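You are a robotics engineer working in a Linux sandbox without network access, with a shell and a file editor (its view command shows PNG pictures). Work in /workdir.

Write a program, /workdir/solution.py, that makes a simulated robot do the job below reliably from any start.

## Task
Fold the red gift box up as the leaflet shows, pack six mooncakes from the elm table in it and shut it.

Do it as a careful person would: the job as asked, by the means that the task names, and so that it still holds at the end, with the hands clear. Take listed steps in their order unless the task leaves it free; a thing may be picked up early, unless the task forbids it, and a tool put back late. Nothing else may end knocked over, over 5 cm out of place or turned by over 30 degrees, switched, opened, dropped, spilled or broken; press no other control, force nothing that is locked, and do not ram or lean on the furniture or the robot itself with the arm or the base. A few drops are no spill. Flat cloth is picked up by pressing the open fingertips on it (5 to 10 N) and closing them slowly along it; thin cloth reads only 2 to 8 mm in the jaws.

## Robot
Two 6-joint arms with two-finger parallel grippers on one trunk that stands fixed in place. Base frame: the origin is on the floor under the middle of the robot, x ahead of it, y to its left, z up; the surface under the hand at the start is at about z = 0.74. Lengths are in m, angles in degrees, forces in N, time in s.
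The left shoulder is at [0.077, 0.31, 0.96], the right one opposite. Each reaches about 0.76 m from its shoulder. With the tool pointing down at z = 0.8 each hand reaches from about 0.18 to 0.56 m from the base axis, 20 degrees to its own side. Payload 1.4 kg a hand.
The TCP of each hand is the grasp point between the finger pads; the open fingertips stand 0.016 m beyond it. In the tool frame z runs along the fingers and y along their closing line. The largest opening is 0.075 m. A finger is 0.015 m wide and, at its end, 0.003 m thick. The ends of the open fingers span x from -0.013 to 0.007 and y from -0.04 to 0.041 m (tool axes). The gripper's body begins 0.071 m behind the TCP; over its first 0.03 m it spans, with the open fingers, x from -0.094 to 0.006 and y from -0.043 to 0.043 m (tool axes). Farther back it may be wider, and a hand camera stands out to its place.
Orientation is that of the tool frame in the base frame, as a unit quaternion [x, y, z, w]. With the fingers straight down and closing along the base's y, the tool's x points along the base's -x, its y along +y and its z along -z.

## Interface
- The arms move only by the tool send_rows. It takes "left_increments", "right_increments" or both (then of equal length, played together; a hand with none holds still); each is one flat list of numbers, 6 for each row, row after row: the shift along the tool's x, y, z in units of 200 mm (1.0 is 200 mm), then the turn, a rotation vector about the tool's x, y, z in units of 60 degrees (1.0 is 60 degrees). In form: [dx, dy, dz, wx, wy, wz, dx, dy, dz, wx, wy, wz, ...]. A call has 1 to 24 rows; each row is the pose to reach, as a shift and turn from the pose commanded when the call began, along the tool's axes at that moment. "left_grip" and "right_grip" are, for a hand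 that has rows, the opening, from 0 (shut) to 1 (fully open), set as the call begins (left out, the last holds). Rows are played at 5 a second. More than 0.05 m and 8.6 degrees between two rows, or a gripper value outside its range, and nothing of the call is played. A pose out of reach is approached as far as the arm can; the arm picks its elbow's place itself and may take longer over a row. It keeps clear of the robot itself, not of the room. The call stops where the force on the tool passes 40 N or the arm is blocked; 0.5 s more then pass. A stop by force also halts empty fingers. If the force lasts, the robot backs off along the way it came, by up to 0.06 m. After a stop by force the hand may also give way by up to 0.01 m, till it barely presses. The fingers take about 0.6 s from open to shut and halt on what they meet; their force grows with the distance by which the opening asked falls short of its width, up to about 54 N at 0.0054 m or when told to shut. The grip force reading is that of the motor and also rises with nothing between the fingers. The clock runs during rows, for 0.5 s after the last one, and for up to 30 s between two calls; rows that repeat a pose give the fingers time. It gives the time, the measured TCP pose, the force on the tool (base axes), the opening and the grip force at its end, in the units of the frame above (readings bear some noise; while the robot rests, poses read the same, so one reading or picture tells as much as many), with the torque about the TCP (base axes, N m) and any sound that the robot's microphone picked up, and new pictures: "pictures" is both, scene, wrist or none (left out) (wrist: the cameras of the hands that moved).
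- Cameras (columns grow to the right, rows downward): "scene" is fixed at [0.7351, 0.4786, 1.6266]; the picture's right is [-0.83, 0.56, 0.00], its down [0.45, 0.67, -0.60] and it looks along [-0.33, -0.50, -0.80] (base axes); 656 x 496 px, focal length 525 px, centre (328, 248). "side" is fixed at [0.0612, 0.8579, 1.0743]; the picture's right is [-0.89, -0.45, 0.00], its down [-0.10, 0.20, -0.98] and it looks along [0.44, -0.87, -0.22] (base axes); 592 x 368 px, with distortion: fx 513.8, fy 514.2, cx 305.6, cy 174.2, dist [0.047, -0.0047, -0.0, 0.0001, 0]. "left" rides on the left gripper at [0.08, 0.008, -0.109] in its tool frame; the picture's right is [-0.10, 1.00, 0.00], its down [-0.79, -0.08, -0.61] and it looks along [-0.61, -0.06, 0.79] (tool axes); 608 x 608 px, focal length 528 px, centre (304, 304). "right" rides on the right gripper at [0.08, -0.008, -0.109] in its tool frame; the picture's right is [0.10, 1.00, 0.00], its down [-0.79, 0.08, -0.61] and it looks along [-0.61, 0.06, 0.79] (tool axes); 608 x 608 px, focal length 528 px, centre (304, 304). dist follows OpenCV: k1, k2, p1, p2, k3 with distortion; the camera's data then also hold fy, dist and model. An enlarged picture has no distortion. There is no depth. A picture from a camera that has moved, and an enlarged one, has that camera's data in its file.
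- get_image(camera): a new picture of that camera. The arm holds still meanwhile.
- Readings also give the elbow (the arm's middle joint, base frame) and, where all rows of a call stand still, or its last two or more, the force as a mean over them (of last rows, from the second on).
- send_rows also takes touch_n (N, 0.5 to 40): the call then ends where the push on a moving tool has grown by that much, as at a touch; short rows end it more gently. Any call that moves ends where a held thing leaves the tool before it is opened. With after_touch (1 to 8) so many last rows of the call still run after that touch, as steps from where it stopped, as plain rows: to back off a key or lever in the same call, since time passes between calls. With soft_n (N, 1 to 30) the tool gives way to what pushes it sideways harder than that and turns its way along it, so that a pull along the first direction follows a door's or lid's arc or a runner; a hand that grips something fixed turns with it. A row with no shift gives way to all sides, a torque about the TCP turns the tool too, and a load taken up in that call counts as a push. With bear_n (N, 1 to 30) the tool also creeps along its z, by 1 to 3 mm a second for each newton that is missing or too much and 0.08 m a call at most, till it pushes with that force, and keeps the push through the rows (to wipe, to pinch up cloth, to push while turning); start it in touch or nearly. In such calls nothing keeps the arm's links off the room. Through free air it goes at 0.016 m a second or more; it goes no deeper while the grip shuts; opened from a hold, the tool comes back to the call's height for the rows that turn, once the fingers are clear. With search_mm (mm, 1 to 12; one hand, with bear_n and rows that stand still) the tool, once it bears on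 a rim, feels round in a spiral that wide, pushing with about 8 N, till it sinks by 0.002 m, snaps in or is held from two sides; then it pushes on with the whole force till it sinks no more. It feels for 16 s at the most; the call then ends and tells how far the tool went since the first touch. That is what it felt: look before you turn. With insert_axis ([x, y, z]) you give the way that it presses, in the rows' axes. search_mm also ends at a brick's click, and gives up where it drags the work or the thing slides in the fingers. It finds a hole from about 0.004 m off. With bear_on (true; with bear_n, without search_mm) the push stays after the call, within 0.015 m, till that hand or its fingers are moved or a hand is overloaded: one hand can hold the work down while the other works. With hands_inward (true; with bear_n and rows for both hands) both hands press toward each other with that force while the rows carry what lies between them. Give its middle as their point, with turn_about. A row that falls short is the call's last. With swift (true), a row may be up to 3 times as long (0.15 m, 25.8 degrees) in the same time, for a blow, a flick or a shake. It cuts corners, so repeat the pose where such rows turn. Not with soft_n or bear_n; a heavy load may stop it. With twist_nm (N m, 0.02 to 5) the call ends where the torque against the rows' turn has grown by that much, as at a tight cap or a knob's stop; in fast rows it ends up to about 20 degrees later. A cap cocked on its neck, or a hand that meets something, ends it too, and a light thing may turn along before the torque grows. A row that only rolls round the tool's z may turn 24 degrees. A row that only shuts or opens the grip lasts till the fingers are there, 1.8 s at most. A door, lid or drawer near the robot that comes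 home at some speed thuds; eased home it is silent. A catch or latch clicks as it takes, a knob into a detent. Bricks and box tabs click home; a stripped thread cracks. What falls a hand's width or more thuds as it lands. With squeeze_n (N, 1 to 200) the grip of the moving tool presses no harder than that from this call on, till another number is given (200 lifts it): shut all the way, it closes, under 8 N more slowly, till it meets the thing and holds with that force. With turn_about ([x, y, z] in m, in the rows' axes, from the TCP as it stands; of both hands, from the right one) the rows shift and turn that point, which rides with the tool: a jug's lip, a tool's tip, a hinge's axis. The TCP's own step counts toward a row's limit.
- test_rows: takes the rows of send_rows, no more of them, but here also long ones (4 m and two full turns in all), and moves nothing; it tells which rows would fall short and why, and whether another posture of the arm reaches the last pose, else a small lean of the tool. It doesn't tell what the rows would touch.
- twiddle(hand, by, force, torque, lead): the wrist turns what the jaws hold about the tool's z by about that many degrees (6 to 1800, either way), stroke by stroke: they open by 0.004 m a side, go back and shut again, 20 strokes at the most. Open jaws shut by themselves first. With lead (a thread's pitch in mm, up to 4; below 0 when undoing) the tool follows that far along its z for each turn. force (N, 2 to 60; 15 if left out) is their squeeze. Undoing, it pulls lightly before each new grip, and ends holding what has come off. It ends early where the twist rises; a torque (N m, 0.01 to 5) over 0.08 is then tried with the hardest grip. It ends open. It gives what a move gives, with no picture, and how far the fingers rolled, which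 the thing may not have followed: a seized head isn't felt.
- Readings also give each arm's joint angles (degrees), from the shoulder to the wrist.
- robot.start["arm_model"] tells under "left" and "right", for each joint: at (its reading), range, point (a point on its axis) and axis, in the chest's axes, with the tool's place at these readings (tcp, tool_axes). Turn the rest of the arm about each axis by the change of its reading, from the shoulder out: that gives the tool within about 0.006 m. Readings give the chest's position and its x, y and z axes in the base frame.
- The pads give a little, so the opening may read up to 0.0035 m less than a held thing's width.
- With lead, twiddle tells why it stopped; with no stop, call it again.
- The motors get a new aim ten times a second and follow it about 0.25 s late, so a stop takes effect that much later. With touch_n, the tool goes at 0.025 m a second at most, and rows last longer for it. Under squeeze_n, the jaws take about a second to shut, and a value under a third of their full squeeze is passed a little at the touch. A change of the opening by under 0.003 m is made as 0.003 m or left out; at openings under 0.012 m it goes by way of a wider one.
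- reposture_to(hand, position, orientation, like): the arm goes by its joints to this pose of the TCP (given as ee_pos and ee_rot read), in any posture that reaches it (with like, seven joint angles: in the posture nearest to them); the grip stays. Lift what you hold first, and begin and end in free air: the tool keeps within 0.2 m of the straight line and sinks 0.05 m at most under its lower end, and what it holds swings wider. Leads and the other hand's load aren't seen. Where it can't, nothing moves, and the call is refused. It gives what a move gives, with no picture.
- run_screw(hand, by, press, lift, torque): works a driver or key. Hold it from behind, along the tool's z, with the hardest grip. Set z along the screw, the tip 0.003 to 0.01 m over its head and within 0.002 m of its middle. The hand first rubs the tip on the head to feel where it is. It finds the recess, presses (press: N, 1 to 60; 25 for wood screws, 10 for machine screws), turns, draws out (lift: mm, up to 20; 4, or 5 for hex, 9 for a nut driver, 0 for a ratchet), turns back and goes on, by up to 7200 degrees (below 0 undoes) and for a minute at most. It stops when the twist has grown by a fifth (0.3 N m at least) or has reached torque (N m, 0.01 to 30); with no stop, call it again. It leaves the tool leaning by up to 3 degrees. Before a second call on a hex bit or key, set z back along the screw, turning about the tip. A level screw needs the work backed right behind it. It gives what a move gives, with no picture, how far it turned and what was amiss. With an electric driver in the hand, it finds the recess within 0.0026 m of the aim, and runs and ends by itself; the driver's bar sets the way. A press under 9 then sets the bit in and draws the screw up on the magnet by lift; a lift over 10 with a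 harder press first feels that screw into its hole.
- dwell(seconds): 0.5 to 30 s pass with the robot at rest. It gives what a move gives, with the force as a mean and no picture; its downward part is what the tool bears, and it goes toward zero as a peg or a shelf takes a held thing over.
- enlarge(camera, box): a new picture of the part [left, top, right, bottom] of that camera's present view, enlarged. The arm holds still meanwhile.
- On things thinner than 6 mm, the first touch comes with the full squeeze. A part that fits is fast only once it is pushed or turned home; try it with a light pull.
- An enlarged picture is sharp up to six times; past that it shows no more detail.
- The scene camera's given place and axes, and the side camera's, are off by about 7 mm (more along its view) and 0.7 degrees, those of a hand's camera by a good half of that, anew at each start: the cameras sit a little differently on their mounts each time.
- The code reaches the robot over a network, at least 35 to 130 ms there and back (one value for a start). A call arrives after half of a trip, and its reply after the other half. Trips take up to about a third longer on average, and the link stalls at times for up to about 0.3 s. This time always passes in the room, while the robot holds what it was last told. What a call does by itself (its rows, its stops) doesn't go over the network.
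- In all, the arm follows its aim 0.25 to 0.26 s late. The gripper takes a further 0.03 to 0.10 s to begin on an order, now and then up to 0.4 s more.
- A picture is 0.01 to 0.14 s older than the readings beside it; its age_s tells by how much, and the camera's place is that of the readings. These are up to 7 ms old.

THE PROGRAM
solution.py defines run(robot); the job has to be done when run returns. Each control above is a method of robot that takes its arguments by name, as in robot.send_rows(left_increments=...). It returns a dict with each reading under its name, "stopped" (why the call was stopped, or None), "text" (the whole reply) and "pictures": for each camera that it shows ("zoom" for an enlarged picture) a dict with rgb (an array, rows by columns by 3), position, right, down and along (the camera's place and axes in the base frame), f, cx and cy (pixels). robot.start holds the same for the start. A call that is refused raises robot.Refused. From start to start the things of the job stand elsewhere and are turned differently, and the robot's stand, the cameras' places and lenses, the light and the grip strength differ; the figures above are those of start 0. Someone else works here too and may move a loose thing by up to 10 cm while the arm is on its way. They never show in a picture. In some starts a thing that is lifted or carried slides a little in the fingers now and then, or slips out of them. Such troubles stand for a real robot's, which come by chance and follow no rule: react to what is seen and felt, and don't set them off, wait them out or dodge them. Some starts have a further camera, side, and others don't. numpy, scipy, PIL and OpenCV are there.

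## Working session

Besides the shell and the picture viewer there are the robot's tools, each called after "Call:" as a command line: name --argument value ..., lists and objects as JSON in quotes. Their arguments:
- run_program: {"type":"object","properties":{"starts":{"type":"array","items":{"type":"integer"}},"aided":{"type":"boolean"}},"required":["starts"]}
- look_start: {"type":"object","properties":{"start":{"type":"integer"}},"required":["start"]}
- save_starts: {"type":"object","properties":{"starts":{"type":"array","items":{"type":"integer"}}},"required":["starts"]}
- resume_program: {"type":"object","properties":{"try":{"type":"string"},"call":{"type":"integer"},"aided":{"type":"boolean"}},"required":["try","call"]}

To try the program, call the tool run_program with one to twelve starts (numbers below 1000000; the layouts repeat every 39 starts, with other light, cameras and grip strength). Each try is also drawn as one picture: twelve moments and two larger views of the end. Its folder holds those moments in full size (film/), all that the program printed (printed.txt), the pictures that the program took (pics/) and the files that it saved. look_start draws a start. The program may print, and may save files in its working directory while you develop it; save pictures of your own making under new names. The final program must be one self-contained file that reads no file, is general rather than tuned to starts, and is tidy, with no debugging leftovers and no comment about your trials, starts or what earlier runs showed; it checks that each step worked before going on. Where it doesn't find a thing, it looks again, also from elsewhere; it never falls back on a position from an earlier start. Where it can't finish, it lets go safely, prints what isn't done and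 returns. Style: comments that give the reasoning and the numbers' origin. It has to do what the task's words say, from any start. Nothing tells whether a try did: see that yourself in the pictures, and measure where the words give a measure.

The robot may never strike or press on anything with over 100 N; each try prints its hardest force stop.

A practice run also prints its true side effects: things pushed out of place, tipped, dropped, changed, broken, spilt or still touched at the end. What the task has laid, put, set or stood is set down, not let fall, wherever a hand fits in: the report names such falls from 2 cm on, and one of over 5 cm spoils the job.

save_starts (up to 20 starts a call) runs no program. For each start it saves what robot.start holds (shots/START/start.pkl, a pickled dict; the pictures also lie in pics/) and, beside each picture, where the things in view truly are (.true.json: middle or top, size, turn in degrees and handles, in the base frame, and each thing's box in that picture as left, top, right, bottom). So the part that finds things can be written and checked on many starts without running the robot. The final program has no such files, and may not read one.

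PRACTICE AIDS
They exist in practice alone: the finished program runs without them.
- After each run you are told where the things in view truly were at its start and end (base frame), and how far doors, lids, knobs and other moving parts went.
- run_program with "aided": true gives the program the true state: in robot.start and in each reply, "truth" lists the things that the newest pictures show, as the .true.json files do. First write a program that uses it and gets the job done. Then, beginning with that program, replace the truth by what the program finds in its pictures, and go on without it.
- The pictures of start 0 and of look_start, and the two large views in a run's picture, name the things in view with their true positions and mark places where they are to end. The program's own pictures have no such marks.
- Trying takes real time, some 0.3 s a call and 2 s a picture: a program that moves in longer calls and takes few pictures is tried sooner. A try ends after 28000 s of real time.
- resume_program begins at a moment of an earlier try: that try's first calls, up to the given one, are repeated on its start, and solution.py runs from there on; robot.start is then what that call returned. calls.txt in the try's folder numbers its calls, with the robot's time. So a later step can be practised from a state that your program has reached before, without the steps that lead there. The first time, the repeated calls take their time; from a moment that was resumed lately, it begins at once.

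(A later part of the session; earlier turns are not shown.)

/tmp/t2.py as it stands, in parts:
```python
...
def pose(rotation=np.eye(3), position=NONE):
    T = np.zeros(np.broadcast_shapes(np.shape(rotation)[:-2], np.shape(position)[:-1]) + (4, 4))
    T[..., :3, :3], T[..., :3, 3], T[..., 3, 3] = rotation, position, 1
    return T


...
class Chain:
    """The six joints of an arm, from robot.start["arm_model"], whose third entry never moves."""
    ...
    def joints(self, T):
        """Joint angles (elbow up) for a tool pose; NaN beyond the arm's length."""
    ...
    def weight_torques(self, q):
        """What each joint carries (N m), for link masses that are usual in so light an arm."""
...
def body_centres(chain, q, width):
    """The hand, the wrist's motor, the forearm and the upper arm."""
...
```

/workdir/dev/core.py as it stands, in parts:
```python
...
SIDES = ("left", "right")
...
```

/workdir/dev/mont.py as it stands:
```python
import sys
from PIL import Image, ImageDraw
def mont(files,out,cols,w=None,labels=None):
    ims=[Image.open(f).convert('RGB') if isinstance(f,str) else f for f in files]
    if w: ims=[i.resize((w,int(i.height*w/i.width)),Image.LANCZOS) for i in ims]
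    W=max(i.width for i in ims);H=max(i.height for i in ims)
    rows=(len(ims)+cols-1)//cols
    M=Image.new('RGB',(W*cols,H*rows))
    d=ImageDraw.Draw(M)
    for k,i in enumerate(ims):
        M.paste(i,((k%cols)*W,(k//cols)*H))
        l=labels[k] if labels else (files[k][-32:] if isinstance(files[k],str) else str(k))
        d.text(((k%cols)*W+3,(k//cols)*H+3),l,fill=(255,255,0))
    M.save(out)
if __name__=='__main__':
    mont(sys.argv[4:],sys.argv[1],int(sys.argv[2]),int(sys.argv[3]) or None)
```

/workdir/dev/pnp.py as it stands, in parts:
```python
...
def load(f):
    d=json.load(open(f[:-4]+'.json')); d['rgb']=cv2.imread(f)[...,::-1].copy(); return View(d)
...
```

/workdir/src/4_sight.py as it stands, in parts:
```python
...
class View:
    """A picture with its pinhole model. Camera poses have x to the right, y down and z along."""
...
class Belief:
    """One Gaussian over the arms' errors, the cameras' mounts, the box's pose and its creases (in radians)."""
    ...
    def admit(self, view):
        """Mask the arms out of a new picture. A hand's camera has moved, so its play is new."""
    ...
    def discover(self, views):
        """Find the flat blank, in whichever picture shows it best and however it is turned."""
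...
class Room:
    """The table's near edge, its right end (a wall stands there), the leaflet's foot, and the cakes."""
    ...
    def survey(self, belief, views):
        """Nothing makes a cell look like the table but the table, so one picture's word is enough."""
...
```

```bash
cd /workdir; for f in e39 e40 e41 e43 e47 e48 e49 e50 e51 e53 e54; do echo "#### $f"; cat dev/$f.py; done; cat dev/study.txt
```

```text
#### e39
def front_rim(g, hold):
    stages = ((70, 10, 9, 8), (78, 20, 18, 16), (78, 32, 20, 20), (66, 44, 18, 18), (45, 62, 16, 12), (15, 95, 15, 6), (28, 56, 4, 0))
    def make(lean, *how):
        b = Bite("inner", *how)
        k = b.lift(front_shape, lean, 4.5, (4, 2.5))
        return [k[2], k[-2], k[4]] + [b.held({"front": f, "rim": r, "inner": i}, 0.024, force=-push * Z) for f, r, i, push in stages]
    found = g.rank(make, [[12, 20], [0, -0.018, 0.018], [-30, 30], [1, -1]], ["left"])
    g.say([(round(f[0], 2), f[1], f[2]) for f in found[:4]], g.room(found[0][1], found[0][3], explain=True))
    _, side, how, keys, _ = found[0]
    second = other(side)
    bite = Bite("inner", *how[1:])
    early = (found[0][0], side, how, keys, g.room(side, keys[:4])[1])
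    score, _, near = pair([early], holds(g, second, [(0, 0.02), (0, 0.04)], 22))
    g.say(score, near[:3])
    hold = rehold(g, second, hold, near[3])
    take_edge(g, side, bite.lift(front_shape, how[0], 4.5, (4, 2.5)))
    g.do(side, keys[3], step=0.012, tag='low')
    g.do(second, hold[0].but(force=0 * Z), hold[1])
    g.park(second)
    for key in keys[4:-1]:
        g.do(side, key, step=0.006, turn_step=3, hold=1, tag='over', pictures='wrist')
    wait(g, 9)
    g.do(side, keys[-1], tag='eased')
    let_go(g, side, keys[-1])

def work(g):
    g.sync()
    side, second, hold = ears(g, 'back ear')
    g.do(second, hold[0].but(force=0*Z), hold[1])
    g.park('left')
    g.sync()
    side, second, hold = ears(g, 'front ear')
    g.park('left')
    g.sync()
    front_rim(g, hold)
    g.park('left')
    g.sync()
    g.zoom((0,-60,0),.1)
#### e40
def work(g):
    g.sync()
    def make(slant, flip):
        R = Bite("front", 0, slant, flip).held({"front": 90}, 0).T[:3, :3]
        stand = 0.004 * abs(np.sin(np.radians(slant)))
        def key(outer, across, force, folds):
            outer, across = np.array([0, *outer]) * MM, np.array([0, *across]) * MM
            T = pose(turn(X, angle_about(Y, across, X)) @ R, outer + across / 2 + stand * Z)
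            return Key(T, np.linalg.norm(across), (0, *force), folds=dict(zip(("front", "rim", "inner"), folds)), touch=("inner", "rim", "front"))
        rest = [g.rest[name] for name in ("front", "rim", "inner")]
        A=(27,36)
        return [key((-162, 65), A, (0, 0), rest), key((-162, 11), A, (0, 0), rest),
            key((-140, 11), A, (0, 0), rest), key((-120, 17), A, (1, 0), (36, 68, 4)),
            key((-97, 21), A, (2, 0), (50, 70, 4)), key((-85, 24), A, (5, 0), (70, 65, 4)),
            key((-76, 26), A, (6, 0), (90, 60, 3)), key((-76, 26), (36, 27), (3, -2), (90, 75, 4)),
            key((-76, 25), (38, 17), (2, -6), (90, 92, 8)), key((-76, 23), (37, 10), (1, -12), (90, 95, 25)),
            key((-76, 19), (34, 5), (1, -12), (90, 95, 40)), key((-76, 15), (26, 1), (0, -8), (90, 92, 62)),
            key((-76, 12), (18, 0), (0, -6), (90, 80, 88)), key((-75.4, 11), (11, 0), (0, -6), (90, 90, 90))]
    found = g.rank(make, [SLANTS[:5], [1, -1]], ["left"])
    g.say([(round(f[0], 2), f[1], f[2]) for f in found[:4]], g.room(found[0][1], found[0][3], explain=True))
    score, way, floor = pair(found, holds(g, "right", [(0, 0.03), (0, 0.05)], 22))
    g.say(score, way[:3], floor[:3])
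    _, side, how, keys, _ = way
    g.travel(side, keys[0])
    hold = rehold(g, "right", None, floor[3])
    g.do(side, keys[1], tag='beside')
    for i,key in enumerate(keys[2:],2):
        if i>6: g.do(side, key, step=0.006, turn_step=3, tag='move')
        g.do(side, key, grip=key.width, step=0.006, turn_step=3, tag='roof %d'%i, pictures='wrist', hold=2)
        if i==8:
            g.do('right', hold[0].but(force=0 * Z), hold[1]); g.park('right')
    centre = keys[-1]
    g.do(side, centre, grip=0, squeeze_n=200, hold=4, tag='squeezed', pictures='wrist')
    g.do(side, centre.but(force=0 * Z), step=0.006, tag='eased')
    g.do(side, centre.but(force=0 * Z), grip=0.04, hold=3, tag='open')
    g.do(side, centre.but(back=0.07, force=0 * Z), tag='up', pictures='wrist')
    g.park('left'); g.sync(); g.zoom((0,-60,0),.1)
#### e41
def work(g):
    h=g.h['left']
    def grip(w,n,rows,tag):
        g.play({'left':[h.cmd]*rows},{'left':w/JAWS},squeeze_n=n); g.report('left',Key(g.at('left')),tag)
    for n in (7,10,14,20):
        grip(0,n,10,'squeeze %d'%n)
    grip(0,6,10,'less')
    grip(.014,200,10,'open')
    grip(.03,200,10,'open')
    g.call('get_image',camera='left')
#### e43
def work(g):
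    side='left'; h=g.h[side]
    g.sync()
    here=Key(g.at(side),.03)
    g.say(here.T[:3,3])
    k=here.but(); k.T[1:3,3]=-.071,.026
    g.do(side,k,tag='up',hold=1)
    g.do(side,k,grip=0,squeeze_n=10,hold=10,tag='clamp')
    for f in (6,12,18,24):
        g.do(side,k.but(force=-f*Z),step=.004,hold=4,tag='push %d'%f)
    g.do(side,Key(g.at(side)),grip=.014,squeeze_n=200,hold=5,tag='open')
    g.do(side,Key(g.at(side)),grip=.03,hold=5,tag='open',pictures='wrist')
#### e47
def refold(g):
    side='left'
    ways=[ear_ways(g,side,('back ear',s)) for s in (1,-1)]
    best=max(holds(g,'right',[(0,.2),(0,.22)]),key=lambda h:min(pair([h],w)[0] for w in ways)); hold=best[3]
    g.say([pair([best],w)[0] for w in ways])
    rehold(g,'right',None,hold)
    for s,way in zip((1,-1),ways):
        score,_,way=pair([best],way); keys=way[3]
        g.say(score,way[:3],g.room(side,keys,explain=True))
        g.travel(side,keys[0]); g.do(side,keys[1],hold=1)
        g.do(side,keys[2],grip=0,step=0.006,hold=2,tag='pinch')
        g.do(side,*keys[3:5],step=0.012,turn_step=8,tag='turned',pictures='wrist')
        wait(g,8)
        g.do(side,keys[5],turn_step=8); g.do(side,keys[6],grip=keys[6].width,hold=2); g.do(side,keys[7],tag='off',pictures='wrist')
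    g.do('right',hold[0].but(force=0*Z),hold[1]); g.park('right')
    return None
def work(g):
    g.sync()
    hold=refold(g)
    g.sync('scene','right')
    hold=lid_up(g,hold)
    g.sync('scene','right')
    wing(g,-1)
    g.sync('scene','right')
    wing(g,1)
    g.sync('scene','right')
    flap(g)
    g.sync('scene','right')
    stand_lid(g,hold[0])
    g.park('right')
    g.do('left', hold[0].but(force=0 * Z), hold[1]); g.park('left')
    g.sync()
    g.zoom((0,50,50),.2)
#### e48
def fix(g,**k):
    g.now.update(k); g.sync('scene')
def work(g):
    fix(g,lid=22)
    hold=Key(g.at('left'),.06,-26*Z); hold.T[:3,3]=0,.02,.0045
    wing(g,-1)
    fix(g,lid=22)
    wing(g,1)
    fix(g,lid=23)
    flap(g)
    fix(g,lid=22)
    stand_lid(g,hold)
    g.park('right')
    g.do('left', hold.but(force=0 * Z), hold.but(.06*Z,force=0*Z)); g.park('left')
    g.sync()
    g.zoom((0,50,50),.2)
#### e49
def work(g):
    g.sync()
    cakes=[t['centre'] for t in g.last['truth'] if t['name']=='mooncake']
    def clamp(*how):
        k=beak("front",(83,26),(24,0),(0,0),*how); return [k,k.but(.04*Z)]
    hold=g.rank(clamp,[[0,20,35],[1,-1]],['left'])[0][3]
    g.travel('left',hold[1]); g.do('left',hold[0],hold=1); g.do('left',hold[0],grip=0,hold=3,tag='clamp')
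    flap(g)
    let_go(g,'left',hold[0],.024)
    g.park('left'); g.park('right')
    g.sync()
    pack(g,cakes)
    g.sync()
    g.zoom((0,30,30),.15)
    shut_lid(g)
    g.sync()
    wait(g,10)
    g.sync()
    g.zoom((0,0,30),.13)
#### e50
def work(g):
    g.sync()
    shut_lid(g)
    g.sync()
    wait(g,10)
    g.sync()
    g.zoom((0,0,30),.13)
#### e51
def work(g):
    g.sync()
    def folds(theta, flap=70): return {"back": 90, "lid": 90 - theta, "flap": flap}
    how=(0,1)
    def tip(theta, d, tilt, force, off=0):
        across = 2 * np.array([np.cos(np.radians(tilt)), np.sin(np.radians(tilt))])
        return beak("back", outside("lid", d, folds(theta), off), across, force, *how, folds(theta))
    def wall(out, up, force): return beak("back", (out, up), (1.4, 1.4), force, *how, folds(25))
    lhow=(20,-1)
    def key(theta, flap, force, wider=(0, 0)):
        L, U = outside("flap", 21, folds(theta, flap)) + wider, outside("lid", 116, folds(theta))
        return beak("front", (-L[0], L[1]), U - L, force, *lhow, folds(theta, flap))
    seat = beak("front", (77, 28), (15, 12), (0, -10), *lhow)
    free=seat.but(force=0*Z)
    ready=key(26, 72, (0, 0), (-20, -4)).but(0.045 * Z)
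    g.do("left", free, free.but((0,-.05,.012)), tag='out')
    g.do("left", ready.but((0,-.05,0)), tag='out')
    g.do("left", ready, grip=ready.width, tag='ready', pictures='both')
    g.do("left", key(26, 72, (0, -2), (-20, -4)), step=0.01, tag='vee', pictures='both')
    g.do("right", tip(26, 40, 42, (0, 0), 25), wall(96, 60, (0, 0)), wall(90, 26, (0, 0)), wall(76, 26, (1, 0)), tag='brace', pictures='both')
    k=key(26, 72, (0, -2))
    g.do("left", k, grip=k.width, hold=1, tag='fit', pictures='both')
    for l, f in zip([key(24, 108, (7, -2)), key(15, 108, (7, -3)), key(10, 108, (7, -5)), key(9, 90, (0, -3), (-16, 3))], [7,7,7,1]):
        both(g, {"right": [wall(76,26,(f,0))], "left": [l]}, 0.008, 1, grips={"left": l.width}, tag='tuck')
        g.call('get_image', camera='left')
    g.do("right", wall(100, 30, (0, 0)), wall(120, 90, (0, 0)), tag='off')
    k=key(0, 90, (0, -14), (-16, 6))
    g.do("left", k, grip=k.width, step=0.008, tag='home', pictures='both')
    g.park("right")
    wait(g, 8)
    g.do("left", k.but(force=0 * Z), k.but(0.07 * Z, force=0 * Z), step=0.01, tag='off', pictures='both')
    g.park("left")
    g.sync(); wait(g,10); g.sync(); g.zoom((0,0,30),.13)
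#### e53
def work(g):
    g.sync()
    def folds(theta, flap=70): return {"back": 88, "lid": 92 - theta, "flap": flap}
    how=(0,1)
    def tip(theta, d, tilt, force, off=0):
        across = 2 * np.array([np.cos(np.radians(tilt)), np.sin(np.radians(tilt))])
        return beak("back", outside("lid", d, folds(theta), off), across, force, *how, folds(theta))
    def wall(out, up, force): return beak("back", (out, up), (1.4, 1.4), force, *how, folds(25))
    seat = beak("front", (77, 28), (15, 12), (0, -10), 20, -1)
    free=seat.but(force=0*Z)
    def make(*lhow):
        def key(theta, force, short=0, up=0):
            f=folds(theta,101)
            L=outside("flap",13.5,f); n=outside("flap",13.5,f,1)-L
            along=outside("lid",137,f)-outside("lid",136,f)
            L=L+short*along+(0,up)
            k=beak("front", (-L[0], L[1]), -70*n, force, *lhow, folds(theta, 106 if short==0 else 70))
            k.at=np.array([0,0.035,0])*-np.sign(k.T[1,1])
            return k
        return [key(18,(0,0),34,70), key(18,(0,-3),34), key(19,(2,-3),12), key(21,(8,-5)), key(15,(8,-6)), key(8,(8,-7)), key(8,(0,-4),6), key(8,(0,-4),16), key(8,(0,-4),32), key(-1,(0,-12),32)]
    f=g.rank(make,[[0,20],[1,-1]],['left'])[0]; L=f[3]
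    g.do("left", free, free.but((0,-.05,.012)), tag='out')
    g.do("left", free.but((0,-.07,.02)), L[0].but((0,-.05,0)), tag='out')
    g.do("left", L[0], grip=L[0].width, tag='ready', pictures='both')
    g.do("left", L[1], step=0.01, tag='down', pictures='both')
    g.do("right", tip(26, 60, 42, (0, 0), 30), wall(110, 85, (0, 0)), wall(105, 24, (0, 0)), wall(77, 24, (1, 0)), tag='brace', pictures='both')
    for l, f in zip(L[2:7], [2,8,8,8,0]):
        both(g, {"right": [wall(77,24,(f,0))], "left": [l]}, 0.008, 1, tag='tuck')
        g.call('get_image', camera='left')
    g.do("right", wall(100, 30, (0, 0)), wall(120, 90, (0, 0)), tag='off')
    g.do("left", L[7], tag='over', pictures='both'); g.do("left", L[8], tag='over', pictures='both')
    g.do("left", L[9], step=0.008, tag='home', pictures='both')
    g.park("right")
    wait(g, 8)
    k=L[9]
    g.do("left", k.but(force=0 * Z), k.but(0.07 * Z, force=0 * Z), step=0.01, tag='off', pictures='both')
    g.park("left")
    g.sync(); wait(g,10); g.sync(); g.zoom((0,0,30),.13)
#### e54
def work(g):
    g.sync()
    def make(*v):
        R=leaning(g,'left',np.array([0,-.045,0]),*v)
        k=Key(pose(R,[0,-.042,.046]),0,-10*Z,touch=('lid','flap'))
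        return [k,k.but(.05*Z,force=0*Z)]
    k=g.rank(make,[[0,15,30],[0,-30,30],[0]],['left'])[0][3]
    g.travel('left',k[1]); g.do('left',k[0].but(force=0*Z),step=.008,tag='near'); g.do('left',k[0],step=.008,hold=2,tag='home',pictures='both')
    wait(g,5)
    g.do('left',k[1],tag='off'); g.park('left')
    g.sync(); wait(g,30); g.sync(); g.zoom((0,0,30),.13)
x y yaw | nearlift L R | nearover L R | far L R | ears L: fn ff bn bf | R: fn ff bn bf | front lid wingN wingF flap
0.36 -0.05 150 |  10   3 | -20   3 | -20  10 |  10  10   3 -20 | -20  -3 -10   9 |  10  -4  -5   5   5
0.36 -0.05 165 |  10  10 | -16  10 |  10   3 |  10  10   5 -20 |  -8 -20   6  10 |  10  -1  -4   2  10
0.36 -0.05 180 |  10   9 |   4   4 |  10   1 |  10  10  -1 -20 |  10 -20  10  10 |   7  10  -9 -12  10
0.36 -0.05 195 |  10   8 |  10  -6 |  10   1 |  -2  10 -20 -20 |  10 -20  10  10 |  -8  10  -3 -14  10
0.36 -0.05 210 |   4   9 |   4 -13 |  10  -6 | -20  -3 -20 -20 |   3   6  10  10 | -20  10 -11 -20  10
0.36  0.02 150 |  10   4 | -16   4 |  10  10 |  10  10   3 -20 | -20 -20 -20   0 |  10  -3  -5   5   2
0.36  0.02 165 |  10  10 |  -7  10 |  10   5 |  10  10  10 -20 | -20 -20   3  10 |  10   1  -1   5   8
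0.36  0.02 180 |  10  10 |   4   4 |  10   0 |  10  10   4 -20 |   1 -20  10  10 |  10  10   1  -5  10
0.36  0.02 195 |  10  10 |  10 -13 |  10   1 |   6  10 -10 -20 |   5 -20  10  10 |   7  10  -1 -14  10
0.36  0.02 210 |   3  10 |   3 -20 |  10 -13 | -12   5 -20 -20 |   3 -20  10  10 |  -4  10 -11 -20  10
0.36  0.09 150 |   9  -4 | -10  -4 |  10  10 |  10  10   3  10 | -20 -20 -20  -7 |  10  -2  -5   5   1
0.36  0.09 165 |   5   9 |  -6   9 |  10   3 |  10  10  10   5 | -20 -20 -12   7 |  10   3  -1   5   8
0.36  0.09 180 |   6  10 |   3   2 |  10  -5 |  10  10  10   3 | -20 -20  10   3 |   8  10   5  -5  10
0.36  0.09 195 |   9  10 |   9 -20 |  10   1 |   6  10   1   7 |   5 -20  10 -20 |   5  10   5 -14  10
0.36  0.09 210 |   3  10 |   3 -20 |  10 -20 |   0  10 -20   1 |   3 -20  10 -20 |   1  10 -12 -20  10
0.42 -0.05 150 |  10  10 | -20  10 | -20   9 |  10 -20  10 -20 | -20 -20  -2  10 |  10   2   5   5   6
0.42 -0.05 165 |  10  10 | -20   9 | -20  -2 |  10 -20  10 -20 |  -2 -20  10  10 |  10   9   8  -5  10
0.42 -0.05 180 |  10  10 | -20 -15 |  10   1 |  10 -20 -20 -20 |  10 -20  10  10 |   6  10   5 -14  10
0.42 -0.05 195 |  10  10 |  10 -20 |  10   0 |   0   4 -20 -20 |  10 -20  10  10 | -15  10 -11 -20  10
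0.42 -0.05 210 |  10  10 |  10 -20 |  10 -20 | -20   0 -20 -20 |  10 -20  10  10 | -20  10 -12 -20  10
0.42  0.02 150 |  10  10 | -20  10 | -20   7 |  10   8  10 -20 | -20 -20 -20   3 |  10   4   5   5   5
0.42  0.02 165 |  10  10 | -20  10 |  -1  -5 |  10  10  10 -20 | -20 -20   4  10 |  10   9   8  -5  10
0.42  0.02 180 |  10  10 | -20 -20 |  10   1 |  10  10  10 -20 |   7 -20  10 -20 |  10  10   5 -15  10
0.42  0.02 195 |  10  10 |  10 -20 |  10 -20 |  10  10  -4 -20 |  10 -20  10 -20 |   4  10  -6 -20  10
0.42  0.02 210 |  10  10 |  10 -20 |  10 -20 |  -8   8 -20 -20 |  10 -20  10 -20 |  -6  10 -12 -20  10
0.42  0.09 150 |  10   8 | -20   8 |   3  10 |  10  10  10  10 | -20 -20 -20  -4 |  10   7   5   5   3
0.42  0.09 165 |  10  10 | -16  10 |  10  -1 |  10  10  10 -20 | -20 -20  -9 -20 |  10  10   8  -5   8
0.42  0.09 180 |  10  10 | -11 -20 |  10  -4 |  10  10  10 -20 | -20 -20  10 -20 |  10  10   5 -20  10
0.42  0.09 195 |  10  10 |   6 -20 |  10 -20 |  10  10   2 -20 | -20 -20  10 -20 |  10  10  -3 -20  10
0.42  0.09 210 |  10  10 |  10 -20 |  10 -20 |   6  10 -12 -20 |  10 -20  10 -20 |   4  10 -14 -20  10
0.48 -0.05 150 |  10  10 | -20  10 | -20  -2 |  10 -20   9 -20 | -20 -20  -2   9 | -20   8   8  -5  10
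0.48 -0.05 165 |  10  10 | -20 -20 | -20  -1 |  10 -20 -20 -20 | -20 -20  10 -20 |  10  10   5 -20  10
0.48 -0.05 180 |  10  10 | -20 -20 | -20  -4 |  10 -20 -20 -20 |  10 -20  10 -20 | -20  10   1 -20  10
0.48 -0.05 195 |  10  10 | -20 -20 |  10 -20 |   1 -20 -20 -20 |  10 -20  10 -20 | -20  10 -12 -20  10
0.48 -0.05 210 |   9  10 |   9 -20 |  10 -20 | -20 -20 -20 -20 |  10 -20  10 -20 | -20 -20 -20 -20  10
0.48  0.02 150 |  10  10 | -20  10 | -20   3 |  10 -20  10 -20 | -20 -20 -16 -20 | -20  10   7  -1   5
0.48  0.02 165 |  10  10 | -20 -20 | -20  -5 |  10 -20  10 -20 | -20 -20   4 -20 |  10  10   5 -20  10
0.48  0.02 180 |  10  10 | -20 -20 |  -1 -20 |  10 -20  10 -20 | -20 -20  10 -20 |  10  10   5 -20  10
0.48  0.02 195 |  10  10 | -20 -20 |  10 -20 |  10 -20 -20 -20 |   9 -20  10 -20 |  -5  10 -12 -20  10
0.48  0.02 210 |  10  10 |  10 -20 |  10 -20 |  -6   6 -20 -20 |  10 -20  10 -20 | -13 -20 -14 -20  10
0.48  0.09 150 |  10 -20 | -20 -20 | -20   7 |  10 -20  10 -20 | -20 -20 -20 -20 |  10  10   5   5   5
0.48  0.09 165 |  10   9 | -20 -20 | -20  -4 |  10   9  10 -20 | -20 -20  -3 -20 |  10  10   5 -20  10
0.48  0.09 180 |  10  10 | -20 -20 |  -1 -20 |  10   9  10 -20 | -20 -20  10 -20 |  10  10   5 -20  10
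0.48  0.09 195 |  10  10 | -20 -20 |  10 -20 |  10   8   7 -20 | -20 -20  10 -20 |  10  10  -8 -20  10
0.48  0.09 210 |  10  10 |  10 -20 |  10 -20 |   5  10 -20 -20 | -20 -20  10 -20 |  -5 -20 -14 -20  10
```

View /workdir/start0/pics/000_scene.png

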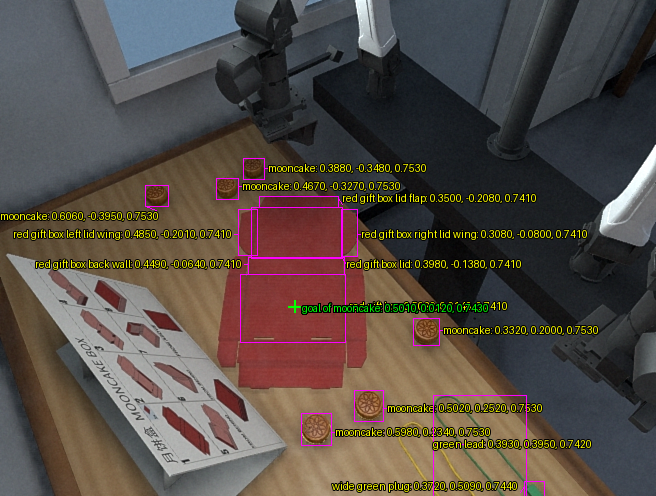

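```bash
cd /workdir; ls runs | tail -30; ls runs/086* runs/088_start4; cat dev/e55.py; cat dev/x.sh; cat runs/085*/out.txt | cut -c1-200 | head -50; cat runs/086*/out.txt | cut -c1-200
```

```text
069_start32
070_start32
071_start32
072_start32
073_start32
074_start32
075_start32
076_start32
077_start32
078_start32
079_start32
080_start32
081_start32
082_start32
083_start32
084_start32
085_start32
086_start32
087_start23
087_start30
087_start35
087_start36
087_start37
087_start4
088_start23
088_start30
088_start35
088_start36
088_start37
088_start4
runs/086_start32:
calls.txt
cp_end.pkl
film
film.png
log.pkl
out.txt
pics
printed.txt
solution.py

runs/088_start4:
calls.txt
data.pkl
film
film.png
log.pkl
out.txt
pics
printed.txt
solution.py
def run(robot):
    g=Cell(robot,None); g.cache={}; g.rest={}; g.things=np.zeros((0,4)); g.keepcams(); g.b=Belief(); g.B=truth_box(robot.start)
    rng=np.random.default_rng(1); data=[]
    def joint(side,T,**k):
        h=g.h[side]; p=g.joint_path(side,[h.chain.joints(T)],.04,7.5); return g.play({side:p+p[-1:]},**k)
    def keep(cam,r):
        p=dict(r['pictures'][cam]); data.append(dict(cam=cam,pic=p,read={s:h.read for s,h in g.h.items()},width={s:h.width for s,h in g.h.items()},truth=r.get('truth')))
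    try:
        for side,sg in (('left',1),('right',-1)): joint(side,g.radial(side,[0.2,0.45*sg,0.97]))
        keep('scene',g.call('get_image',camera='scene'))
        keep('zoom',g.zoom((0,60,0),.25))
        for side,sg in (('left',1),('right',-1)):
            h=g.h[side]; mount=inverse(pose(Rotation.from_quat(robot.start[side+'_ee_rot']).as_matrix(),robot.start[side+'_ee_pos']))@View(robot.start['pictures'][side]).T
            n=0
            for _ in range(1500):
                if n>=13: break
                target=apply(g.B,[rng.uniform(-.08,.08),rng.uniform(-.1,.2),0])
                R=g.radial(side,target,rng.uniform(-5,45),rng.uniform(-100,100),rng.uniform(-35,35))[:3,:3]
                ray=R@mount[:3,:3]@unit([0,-.27,1]); T=pose(R,target-ray*rng.uniform(.25,.36)-R@mount[:3,3])
                if h.chain.margin(T)<10 or T[2,3]<.85 or T[0,3]>g.B[0,3]+.05 or T[1,3]*sg<-.12: continue
                path=g.joint_path(side,[h.chain.joints(T)],.04,7.5)
                balls=np.vstack([g.balls(side,h.chain.joints(P_),.075)[:-8] for P_ in path])
                if (balls[:,2]-balls[:,3]).min()<.80 or from_trunk(balls)<.01 or balls[:,0].max()>g.B[0,3]+.16 or between(balls,g.body(other(side)))<.12: continue
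                r=joint(side,T,pictures='wrist'); n+=1
                keep(side,r)
                if n%4==0: g.call('dwell',seconds=1.5)
            joint(side,g.radial(side,[0.2,0.45*sg,0.97]))
    finally:
        g.dump(); pickle.dump(dict(start=robot.start,data=data),open('data.pkl','wb'))
#!/bin/bash
# x.sh experiment.py [checkpoint.pkl] -> solution.py
cd /workdir
if [ -n "$2" ]; then python3 -c "print('SAVED=',open('$2','rb').read())" > /tmp/saved.py; else echo "SAVED=None" > /tmp/saved.py; fi
dev/mk.sh dev/core.py dev/model.py dev/shape.py dev/vis.py dev/est.py dev/flat.py /tmp/saved.py dev/rig0.py dev/rig1.py dev/rig2.py $1
354 sync [0.434, 0.079] 160 rlw=86 rbe=88 lid=58 bw=91 rs=88 lf=73 rfe=90 fw=89 wt=80 iw=99 lfe=90 ls=90 llw=88 lbe=90
355 STOPPED stopped in row 6 (left hand): the held thing left the tool; the commanded pose is now the measured one
355 out l err [-2, 15, -2] F [0, 0, 0] w 19 0 box [-1, -6] 0 (0, 0) bw=91 fw=89 iw=99 llw=88 lid=55 lf=73 rlw=86 wt=80
356 out l err [1, -2, -2] F [0, 0, 1] w 19 0 box [-1, -6] 0 (0, 0) bw=91 iw=99 lbe=90 llw=88 lid=55 lf=73 rlw=86 wt=80
357 ready l err [1, 1, 0] F [0, 0, 0] w 69 0 box [-1, -6] 0 (0, 0) bw=91 fw=89 lbe=90 llw=88 ls=90 lid=55 lf=73 rlw=86 wt=80
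358 down l err [2, 2, -1] F [0, 0, -3] w 69 0 box [-1, -6] 0 (0, 0) bw=91 fw=89 lbe=90 llw=88 ls=90 lid=71 lf=73 rlw=86 wt=80
359 brace r err [-4, -12, 10] F [0, 2, 0] w 0 46 box [0, -8] 1 (0, 0) bw=91 fw=89 lbe=90 llw=88 lid=71 lf=73 rlw=86 rs=88 wt=80
360 tuck r err [-4, -12, 10] F [0, 1, 0] w 0 46 box [0, -8] 1 (0, 0) bw=90 fw=89 lbe=90 llw=88 lid=72 lf=76 rlw=86 rs=88 wt=80
360 tuck l err [4, -1, -2] F [0, 2, -3] w 70 1 box [0, -8] 1 (0, 0) bw=90 fw=89 lbe=90 llw=88 lid=72 lf=76 rlw=86 rs=88 wt=80
362 tuck r err [-4, -10, 9] F [0, -6, 0] w 0 46 box [0, -8] 1 (0, 0) bw=84 fw=89 lbe=89 llw=88 lid=76 lf=99 rlw=86 rs=88 wt=80
362 tuck l err [3, -1, 1] F [-1, 8, -6] w 70 5 box [0, -8] 1 (0, 0) bw=84 fw=89 lbe=89 llw=88 lid=76 lf=99 rlw=86 rs=88 wt=80
364 tuck r err [-4, -11, 9] F [0, -5, 0] w 0 46 box [0, -8] 1 (0, 0) bw=85 fw=89 lbe=89 llw=88 lid=80 lf=99 rlw=86 rs=88 wt=80
364 tuck l err [4, -1, 1] F [-1, 9, -7] w 70 5 box [0, -8] 1 (0, 0) bw=85 fw=89 lbe=89 llw=88 lid=80 lf=99 rlw=86 rs=88 wt=80
366 tuck r err [-4, -11, 10] F [0, -5, 0] w 0 46 box [-1, -7] 1 (0, 0) bw=86 fw=89 lbe=89 llw=88 lid=88 lf=99 rlw=87 rs=88 wt=80
366 tuck l err [4, -2, -1] F [-1, 9, -7] w 70 5 box [-1, -7] 1 (0, 0) bw=86 fw=89 lbe=89 llw=88 lid=88 lf=99 rlw=87 rs=88 wt=80
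368 tuck r err [-4, -9, 8] F [0, 3, 0] w 0 46 box [-1, -7] 1 (0, 0) bw=86 fw=89 iw=99 lbe=89 lid=88 lf=98 rlw=87 rs=88 wt=80
368 tuck l err [5, 0, -2] F [-1, 0, -4] w 71 6 box [-1, -7] 1 (0, 0) bw=86 fw=89 iw=99 lbe=89 lid=88 lf=98 rlw=87 rs=88 wt=80
370 off r err [-2, -9, 4] F [0, 6, 2] w 0 46 box [-1, -7] 1 (0, 0) bw=86 fw=89 iw=99 llw=88 lid=88 lf=98 rlw=87 rs=88 wt=80
371 over l err [5, 5, -3] F [0, 0, -3] w 70 2 box [-1, -7] 1 (0, 0) bw=86 fw=89 iw=99 llw=88 lid=88 lf=90 rlw=87 rs=88 wt=80
372 over l err [5, 10, -6] F [0, -1, -2] w 70 0 box [0, -8] 1 (0, 0) bw=87 fw=89 iw=99 llw=88 lid=88 lf=90 rlw=87 rs=88 wt=80
373 home l err [6, 9, 16] F [-4, 2, -21] w 69 0 box [0, -8] 1 (0, 0) bw=86 fw=89 iw=99 llw=88 lid=88 lf=89 rlw=87 rs=88 wt=80
376 off l err [0, 1, -4] F [1, -1, 2] w 69 0 box [0, -8] 1 (0, 0) fw=89 iw=99 llw=88 ls=90 lid=88 lf=89 rlw=87 rs=88 wt=80
378 sync [0.437, 0.086] 161 rlw=87 rbe=88 lid=88 bw=86 rs=88 lf=89 rfe=90 fw=89 wt=80 iw=99 lfe=90 ls=90 llw=88 lbe=89
380 sync [0.437, 0.086] 161 rlw=87 rbe=88 lid=88 bw=86 rs=88 lf=89 rfe=90 fw=89 wt=80 iw=99 lfe=90 ls=90 llw=88 lbe=89
381 real 162 cpu 4
381 checkpoint end call 381
378 sync [0.437, 0.086] 161 rlw=87 rbe=88 lid=88 bw=86 rs=88 lf=89 rfe=90 fw=89 wt=80 iw=99 lfe=90 ls=90 llw=88 lbe=89
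380 near l err [-3, 0, 6] F [0, 0, -2] w 0 42 box [0, 0] 0 (0, 0) fw=89 iw=99 llw=88 ls=90 lid=90 lf=88 rlw=87 wt=80
381 home l err [3, -1, -7] F [1, 0, -7] w 0 42 box [0, 0] 0 (0, 0) fw=89 iw=99 llw=88 lid=94 lf=85 rlw=87 rs=90 wt=80
383 off l err [2, -1, -5] F [0, 0, 2] w 0 42 box [0, 0] 0 (0, 0) fw=89 iw=99 llw=88 lid=95 lf=85 rlw=87 rs=90 wt=80
385 sync [0.437, 0.086] 161 rlw=87 rbe=88 lid=95 bw=86 rs=90 lf=85 rfe=90 fw=89 wt=80 iw=99 lfe=90 ls=90 llw=88 lbe=89
387 sync [0.437, 0.086] 161 rlw=87 rbe=88 lid=95 bw=86 rs=90 lf=85 rfe=90 fw=89 wt=80 iw=99 lfe=90 ls=90 llw=88 lbe=89
388 real 67 cpu 2
388 checkpoint end call 388
```

```bash
cd /workdir; mkdir -p /tmp/w; cat > /tmp/w/base.py <<'E'
import glob,pickle,sys,json,time
for f in sorted(glob.glob('/workdir/src/[1-4]_*.py')): exec(compile(open(f).read(),f,'exec'))
np.set_printoptions(precision=2,suppress=True,linewidth=200)
E
cat > /tmp/w/fr.py <<'E'
exec(open('/tmp/w/base.py').read())
for d in sorted(glob.glob('/workdir/runs/088*')):
    D=pickle.load(open(d+'/data.pkl','rb')); s=D['start']; log=pickle.load(open(d+'/log.pkl','rb'))
    chest=pose(np.array(s['chest axes']).T,s['chest position'])
    for side in SIDES:
        c=Chain(s['arm_model'][side],chest)
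        E=[];S=[];G=[];P=[];prev=None;W=[]
        for e in log:
            qc=c.joints(e['cmd'][side]); qr=c.joints(e['read'][side])
            if prev is not None and e['name']=='send_rows' and side+'_increments' in e['kw']:
                E.append(qr-qc); S.append(np.clip((qc-prev[0])/2,-1,1)); G.append(c.weight_torques(qr)); P.append((e['read'][side]-e['cmd'][side])[:3,3])
            if e['name']=='dwell': W.append(qr-prev[1])
            prev=qc,qr
        E,S,G,P=map(np.array,(E,S,G,P))
        out=[]
        for j in range(6):
            A=np.column_stack([S[:,j],np.ones(len(S))]); x=np.linalg.lstsq(A,E[:,j],rcond=None)[0]
            out.append('%5.2f%+5.2f(%.2f)'%(x[0],x[1],np.std(E[:,j]-A@x)))
        print(d[-7:],side[0],' '.join(out),'mm',(P.mean(0)*1000).round(1),(P.std(0)*1000).round(1),'dwell',abs(np.array(W)).max(0))
E
python3 /tmp/w/fr.py; python3 - <<'E'
import pickle
log=pickle.load(open('/workdir/runs/088_start4/log.pkl','rb'))
print(log[5]['r']['text']); print([k for k in log[5]['r']])
log=pickle.load(open('/workdir/runs/085_start32/log.pkl','rb'))
print(log[1]['r']['text'][:600])
E
```

```text
start23 l -0.25-0.10(0.25) -0.30-0.15(0.35) -0.31-0.65(0.43) -0.24+0.77(0.35) -0.32-0.11(0.20) -0.24+0.02(0.26) mm [0.8 0.1 3.5] [1.1 1.3 1.3] dwell [0.06 0.24 0.21 0.18 0.1  0.03]
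start23 r -2.70+0.28(6.89) -0.88+1.95(1.67) -0.60-0.79(1.21) -0.74-0.66(2.33) -0.89-0.74(2.68) -0.71-0.79(2.00) mm [18.2 -0.9 -6.5] [28.4 22.2  5.4] dwell [0.14 0.2  0.34 0.28 0.05 0.02]
start30 l -0.05+0.18(0.17) -0.20+0.13(0.18) -0.23+0.30(0.27) -0.14-0.17(0.16) -0.15-0.02(0.21) -0.04-0.26(0.17) mm [-1.3  0.2 -2.1] [1.5 0.8 1.3] dwell [0.03 0.02 0.05 0.06 0.05 0.17]
start30 r -1.42+0.97(3.05) -0.42+0.32(0.70) -0.44+0.53(0.49) -0.30-0.61(0.95) -0.37+0.16(0.87) -0.36-0.28(0.90) mm [ 5.9 -0.4 -3.3] [11.6  9.1  2.5] dwell [0.09 0.07 0.19 0.12 0.   0.06]
start35 l -0.12+0.42(0.23) -0.10-0.19(0.25) -0.22-0.13(0.26) -0.33+0.43(0.31) -0.26-0.09(0.22) -0.21+0.30(0.29) mm [-2.5 -1.7  1.3] [0.6 0.8 1.2] dwell [0.02 0.02 0.04 0.02 0.01 0.02]
start35 r -1.33+0.63(3.34) -0.55+0.46(0.86) -0.58-0.18(1.03) -0.14-0.18(0.57) -0.06+0.03(0.55) -0.39+0.01(0.47) mm [ 6.3  1.  -0.5] [11.2  8.9  2.2] dwell [0.04 0.05 0.06 0.07 0.1  0.16]
start36 l -0.16+0.22(0.12) -0.39+0.17(0.19) -0.29+0.35(0.30) -0.23-0.26(0.32) -0.22+0.06(0.24) -0.20-0.04(0.21) mm [-1.4 -0.9 -2.6] [0.8 0.9 1.6] dwell [0.06 0.02 0.06 0.13 0.12 0.01]
start36 r -4.35+2.28(9.44) -0.86+1.62(1.39) -0.87-0.14(1.67) -1.84-1.27(3.85)  0.93-0.90(4.08) -0.67+0.24(1.32) mm [20.4 -0.1 -9. ] [38.3 40.9  8.5] dwell [0.02 0.05 0.12 0.19 0.03 0.08]
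start37 l -0.07+0.09(0.23) -0.21-0.34(0.21) -0.20+0.04(0.34) -0.28+0.46(0.30) -0.11-0.09(0.14) -0.16-0.05(0.32) mm [-1.3  0.4  1.1] [1.2 1.2 0.9] dwell [0.05 0.05 0.05 0.06 0.01 0.05]
start37 r -2.75+1.70(6.53) -0.53+0.75(1.03) -0.34-0.36(1.17) -0.58-0.26(1.65)  0.35-0.66(2.09) -0.23-0.09(1.18) mm [12.7  2.6 -2.3] [26.1 21.7  1.8] dwell [0.04 0.11 0.21 0.25 0.04 0.18]
_start4 l -0.10-0.13(0.12) -0.23+0.20(0.16) -0.25-0.08(0.17) -0.16+0.08(0.18) -0.25+0.15(0.16) -0.12+0.04(0.15) mm [ 0.7  0.8 -1. ] [0.4 0.9 1.1] dwell [0.   0.15 0.16 0.17 0.   0.02]
_start4 r -1.13+0.58(2.60) -0.36+0.29(0.40) -0.38+0.02(0.69) -0.03-0.05(0.60) -0.10+0.16(0.25) -0.38-0.01(0.78) mm [ 3.8  1.6 -0.9] [7.  8.  1.9] dwell [0.06 0.01 0.04 0.03 0.09 0.07]
time: 10.8
left_ee_pos: [0.2983, -0.0142, 0.9233]
left_ee_rot: [0.08, 0.959, -0.269, -0.041]
left_ft_force: [-1.8, -0.8, 0.3]
left_wrist_torque: [0.0, -0.03, 0.01]
left_width: 0.0749
left_grasp_force: 0.1
left_joint angles: [38.1, 22.8, 0.0, 96.7, 46.0, 61.5, 32.3]
left_elbow: [0.1559, 0.224, 1.203]
right_ee_pos: [0.2286, -0.4297, 0.9748]
right_ee_rot: [0.35, 0.937, -0.003, -0.003]
right_ft_force: [0.0, 0.1, -0.2]
right_wrist_torque: [0.02, 0.03, 0.03]
right_width: 0.0749
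right_grasp_force: 0.0
right_joint angles: [-37.8, -3.1, 0.0, 108.9, 74.5, 90.5, 3.2]
right_elbow: [0.0641, -0.3028, 1.224]
left joints allow a turn about the tool's z of: [160.0, -80.0]
chest position: [0.0, 0.0001, 0.96]
chest axes: [[1.0, 0.0, 0.0], [0.0, 1.0, 0.0], [0.0, 0.0, 1.0]]
stops so far: 1
['stopped', 'text', 'time', 'left_ee_pos', 'left_ee_rot', 'left_ft_force', 'left_wrist_torque', 'left_width', 'left_grasp_force', 'left_joint angles', 'left_elbow', 'right_ee_pos', 'right_ee_rot', 'right_ft_force', 'right_wrist_torque', 'right_width', 'right_grasp_force', 'right_joint angles', 'right_elbow', "left joints allow a turn about the tool's z of", 'chest position', 'chest axes', 'stops so far', 'truth']
time: 844.7
left_ee_pos: [0.4729, 0.1829, 0.7988]
left_ee_rot: [0.126, 0.922, -0.346, 0.12]
left_ft_force: [0.3, -1.0, 0.0]
left_wrist_torque: [-0.02, -0.04, 0.0]
left_width: 0.0189
left_grasp_force: 0.2
left_joint angles: [1.7, 45.0, 0.0, 92.5, 30.6, 48.5, -9.3]
left_elbow: [0.2669, 0.294, 1.1469]
right_ee_pos: [0.4316, 0.0624, 0.8371]
right_ee_rot: [0.172, 0.921, 0.343, 0.066]
right_ft_force: [0.2, -0.7, 0.9]
right_wrist_torque: [-0.04, -0.01, 0.0]
right_width: 0.0
right_grasp_force: 45.9
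right_joint angles: [33.3, 40.5, 0.0, 96.1, 8.0, 67.8, 61.6]
right_elbow: [0.2199, -0.195, 1.1609]
left 
```

```bash
cd /workdir; cat > /tmp/w/fr2.py <<'E'
exec(open('/tmp/w/base.py').read())
d='/workdir/runs/088_start36'
D=pickle.load(open(d+'/data.pkl','rb')); s=D['start']; log=pickle.load(open(d+'/log.pkl','rb'))
chest=pose(np.array(s['chest axes']).T,s['chest position'])
side='right'; c=Chain(s['arm_model'][side],chest)
for e in log:
    if side+'_increments' in e['kw']:
        qc=c.joints(e['cmd'][side]); qr=c.joints(e['read'][side])
        print(e['n'],len(e['kw'][side+'_increments'])//6,qc,qr-qc,(e['read'][side]-e['cmd'][side])[:3,3]*1000,e['r']['stopped'],[k for k in e['r'] if 'reach' in k], e['r']['time'])
print(log[1]['r']['text'])
E
python3 /tmp/w/fr2.py; cat runs/088_start36/out.txt
```

```text
2 13 [-47.02  -4.85 111.51  73.43  90.     0.01] [28.79  2.27 -6.7   1.28 -9.96  4.73] [ 87.89 109.21  21.27] stopped in row 11 (right hand): the arm was blocked (hand on something outside); the commanded pose is now the measured one [] 5.5
23 13 [ 27.97  25.95 103.45  19.48  94.65 -26.3 ] [-1.9   0.91  0.17  0.25  0.5  -0.06] [  3.17 -16.79  -7.83] None [] 58.9
24 13 [ 21.57  -1.59 132.59  15.07  80.63  50.13] [-1.45  1.25 -0.08  0.33  1.25 -0.59] [  4.18 -11.72  -8.5 ] None [] 62.2
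25 15 [ 34.19  27.84  82.41  49.18  98.5  -36.41] [-1.66  0.99  0.24  0.12  0.77  0.19] [  4.86 -14.53  -8.05] None [] 66.0
26 6 [ 14.15  36.17  89.06  22.39  78.54 -27.6 ] [-1.79  0.53  0.12  0.34  1.21 -0.61] [  2.31 -19.78  -5.9 ] None [] 67.8
28 7 [ 26.54  19.58 120.07   6.81  62.58  19.23] [-1.94  1.53 -0.31  0.88  0.92 -0.88] [  6.71 -14.83 -11.27] None [] 72.0
29 9 [ 16.73  30.37  97.18  30.33  66.98 -45.98] [-1.66  0.72  0.29  0.02  0.83 -0.26] [  2.42 -15.36  -7.33] None [] 74.5
30 15 [18.63 50.26 52.52 55.36 87.4  53.78] [-1.84  0.35  1.01 -0.35  0.98 -0.08] [  4.68 -19.63  -9.07] None [] 78.3
31 11 [ 54.52  55.44  47.8   51.77 117.74  16.34] [-1.83  1.4  -0.27  0.55 -0.    0.1 ] [ 10.92 -14.39 -11.98] None [] 81.2
33 5 [35.07 47.74 57.91 51.73 96.02  0.47] [-1.76  1.53  0.28 -0.25  0.93 -0.04] [  8.06 -17.06 -14.32] None [] 85.0
34 14 [ 45.99  12.63 125.4    5.86 100.99 -87.41] [-1.85  1.65 -0.24  0.58  0.31  0.08] [  6.3  -13.98 -11.1 ] None [] 88.5
35 24 [35.46 58.57 35.4  70.54 79.89 71.74] [-1.69  0.38  1.52 -0.91  1.01 -0.27] [ 11.03 -15.2  -11.77] None [] 94.1
36 3 [34.58 62.42 27.87 75.94 78.13 85.  ] [-1.69  0.45  1.81 -0.91  0.8  -0.42] [ 10.17 -15.29 -13.86] None [] 95.3
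37 21 [ 41.4   27.45  98.97  19.64 108.1  -46.98] [-1.9   1.65  0.09  0.14  0.39 -0.06] [  6.21 -16.59 -13.24] None [] 100.3
39 15 [ 60.6   30.11 102.13  15.42 116.78  65.95] [-1.8   1.06  0.06  0.27  0.07 -0.15] [ 11.   -11.92  -9.5 ] None [] 106.1
40 24 [-47.02  -4.85 111.51  73.43  90.     0.01] [ 30.21   7.48  -2.3  -17.15 -13.49   3.47] [147.09 106.71 -20.83] stopped in row 21 (right hand): the arm was blocked; the commanded pose is now the measured one [] 110.9
time: 5.5
left_ee_pos: [0.1999, 0.4494, 0.9688]
left_ee_rot: [-0.396, 0.918, 0.002, -0.002]
left_ft_force: [0.7, -0.7, 0.3]
left_wrist_torque: [0.01, 0.02, 0.02]
left_width: 0.075
left_grasp_force: 0.0
left_joint angles: [-46.7, -4.9, 0.0, 111.8, 73.2, 90.3, 0.0]
left_elbow: [0.0578, 0.2982, 1.223]
right_ee_pos: [0.2878, -0.3407, 0.9913]
right_ee_rot: [0.196, 0.976, 0.083, 0.037]
right_ft_force: [0.6, 1.7, -0.2]
right_wrist_torque: [-0.01, -0.03, 0.03]
right_width: 0.075
right_grasp_force: 0.1
right_joint angles: [-18.1, -2.6, 0.0, 104.8, 74.7, 80.0, 4.9]
right_elbow: [0.067, -0.3031, 1.2239]
right joints allow a turn about the tool's z of: [120.0, -130.0]
the right forearm leant on something, up to 27 N
chest position: [-0.0001, 0.0003, 0.96]
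chest axes: [[1.0, -0.0002, 0.0001], [0.0002, 1.0, -0.0001], [-0.0001, 0.0001, 1.0]]
stops so far: 1
stopped in row 11 (right hand): the arm was blocked (hand on something outside); the commanded pose is now the measured one
2 STOPPED stopped in row 11 (right hand): the arm was blocked (hand on something outside); the commanded pose is now the measured one
40 STOPPED stopped in row 21 (right hand): the arm was blocked; the commanded pose is now the measured one
```

```bash
cd /workdir; cat > /tmp/w/fr3.py <<'E'
exec(open('/tmp/w/base.py').read())
for d in sorted(glob.glob('/workdir/runs/088*')):
    D=pickle.load(open(d+'/data.pkl','rb')); s=D['start']; log=pickle.load(open(d+'/log.pkl','rb'))
    chest=pose(np.array(s['chest axes']).T,s['chest position'])
    class Hd: pass
    hands={}
    for side in SIDES:
        h=Hd(); h.side=side; h.chain=Chain(s['arm_model'][side],chest); h.read=pose(Rotation.from_quat(s[side+'_ee_rot']).as_matrix(),s[side+'_ee_pos']); h.q=h.chain.joints(h.read); h.width=.075; hands[side]=h
    b=Belief(); views=[b.admit(View(s['pictures'][n],hands,n)) for n in ('scene','left','right')]
    b.discover(views); r=Room(); r.survey(b,views)
    c=hands['right'].chain
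    for e in log:
        if e['r']['stopped']:
            C=body_centres(c,c.joints(e['read']['right']),.075); k=np.argmin(C[:,1]-RADII)
            print(d[-7:],e['n'],'end %.3f edge %.3f'%(r.end,r.edge),'ymin %.3f'%(C[k,1]-RADII[k]),k,C[k],e['read']['right'][:3,3],[l for l in e['r']['text'].split('\n') if 'leant' in l or 'touch' in l])
E
python3 /tmp/w/fr3.py; python3 dev/mont.py view/a.png 3 600 runs/088_start36/pics/000_scene.png runs/088_start23/pics/000_scene.png runs/088_start4/pics/000_scene.png
```

```text
start23 2 end -0.444 edge 0.224 ymin -0.484 71 [ 0.31 -0.47  1.03] [ 0.27 -0.39  0.98] ['the right forearm leant on something, up to 28 N']
start23 39 end -0.444 edge 0.224 ymin -0.485 71 [ 0.36 -0.47  1.01] [ 0.31 -0.4   0.95] ['the right forearm leant on something, up to 16 N']
start30 2 end -0.524 edge 0.204 ymin -0.523 71 [ 0.25 -0.51  1.02] [ 0.22 -0.42  0.97] ['the right forearm leant on something, up to 16 N']
start30 39 end -0.524 edge 0.204 ymin -0.525 71 [ 0.28 -0.51  1.01] [ 0.24 -0.43  0.96] ['the right forearm leant on something, up to 21 N']
start35 2 end -0.500 edge 0.220 ymin -0.523 71 [ 0.25 -0.51  1.03] [ 0.22 -0.43  0.98] ['the right forearm leant on something, up to 26 N']
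start35 40 end -0.500 edge 0.220 ymin -0.522 71 [ 0.28 -0.51  1.02] [ 0.24 -0.43  0.97] ['the right forearm leant on something, up to 18 N']
start36 2 end -0.440 edge 0.300 ymin -0.434 71 [ 0.33 -0.42  1.04] [ 0.29 -0.34  0.99] ['the right forearm leant on something, up to 27 N']
start36 40 end -0.440 edge 0.300 ymin -0.434 71 [ 0.39 -0.42  1.  ] [ 0.35 -0.34  0.95] ['the right forearm leant on something, up to 28 N']
start37 2 end -0.520 edge 0.204 ymin -0.484 71 [ 0.31 -0.47  1.02] [ 0.27 -0.39  0.97] ['the right forearm leant on something, up to 19 N']
start37 38 end -0.520 edge 0.204 ymin -0.485 71 [ 0.33 -0.47  1.02] [ 0.29 -0.4   0.96] ['the right forearm leant on something, up to 21 N']
_start4 2 end -0.524 edge 0.178 ymin -0.528 71 [ 0.26 -0.52  1.03] [ 0.23 -0.43  0.97] ['the right forearm leant on something, up to 13 N']
```

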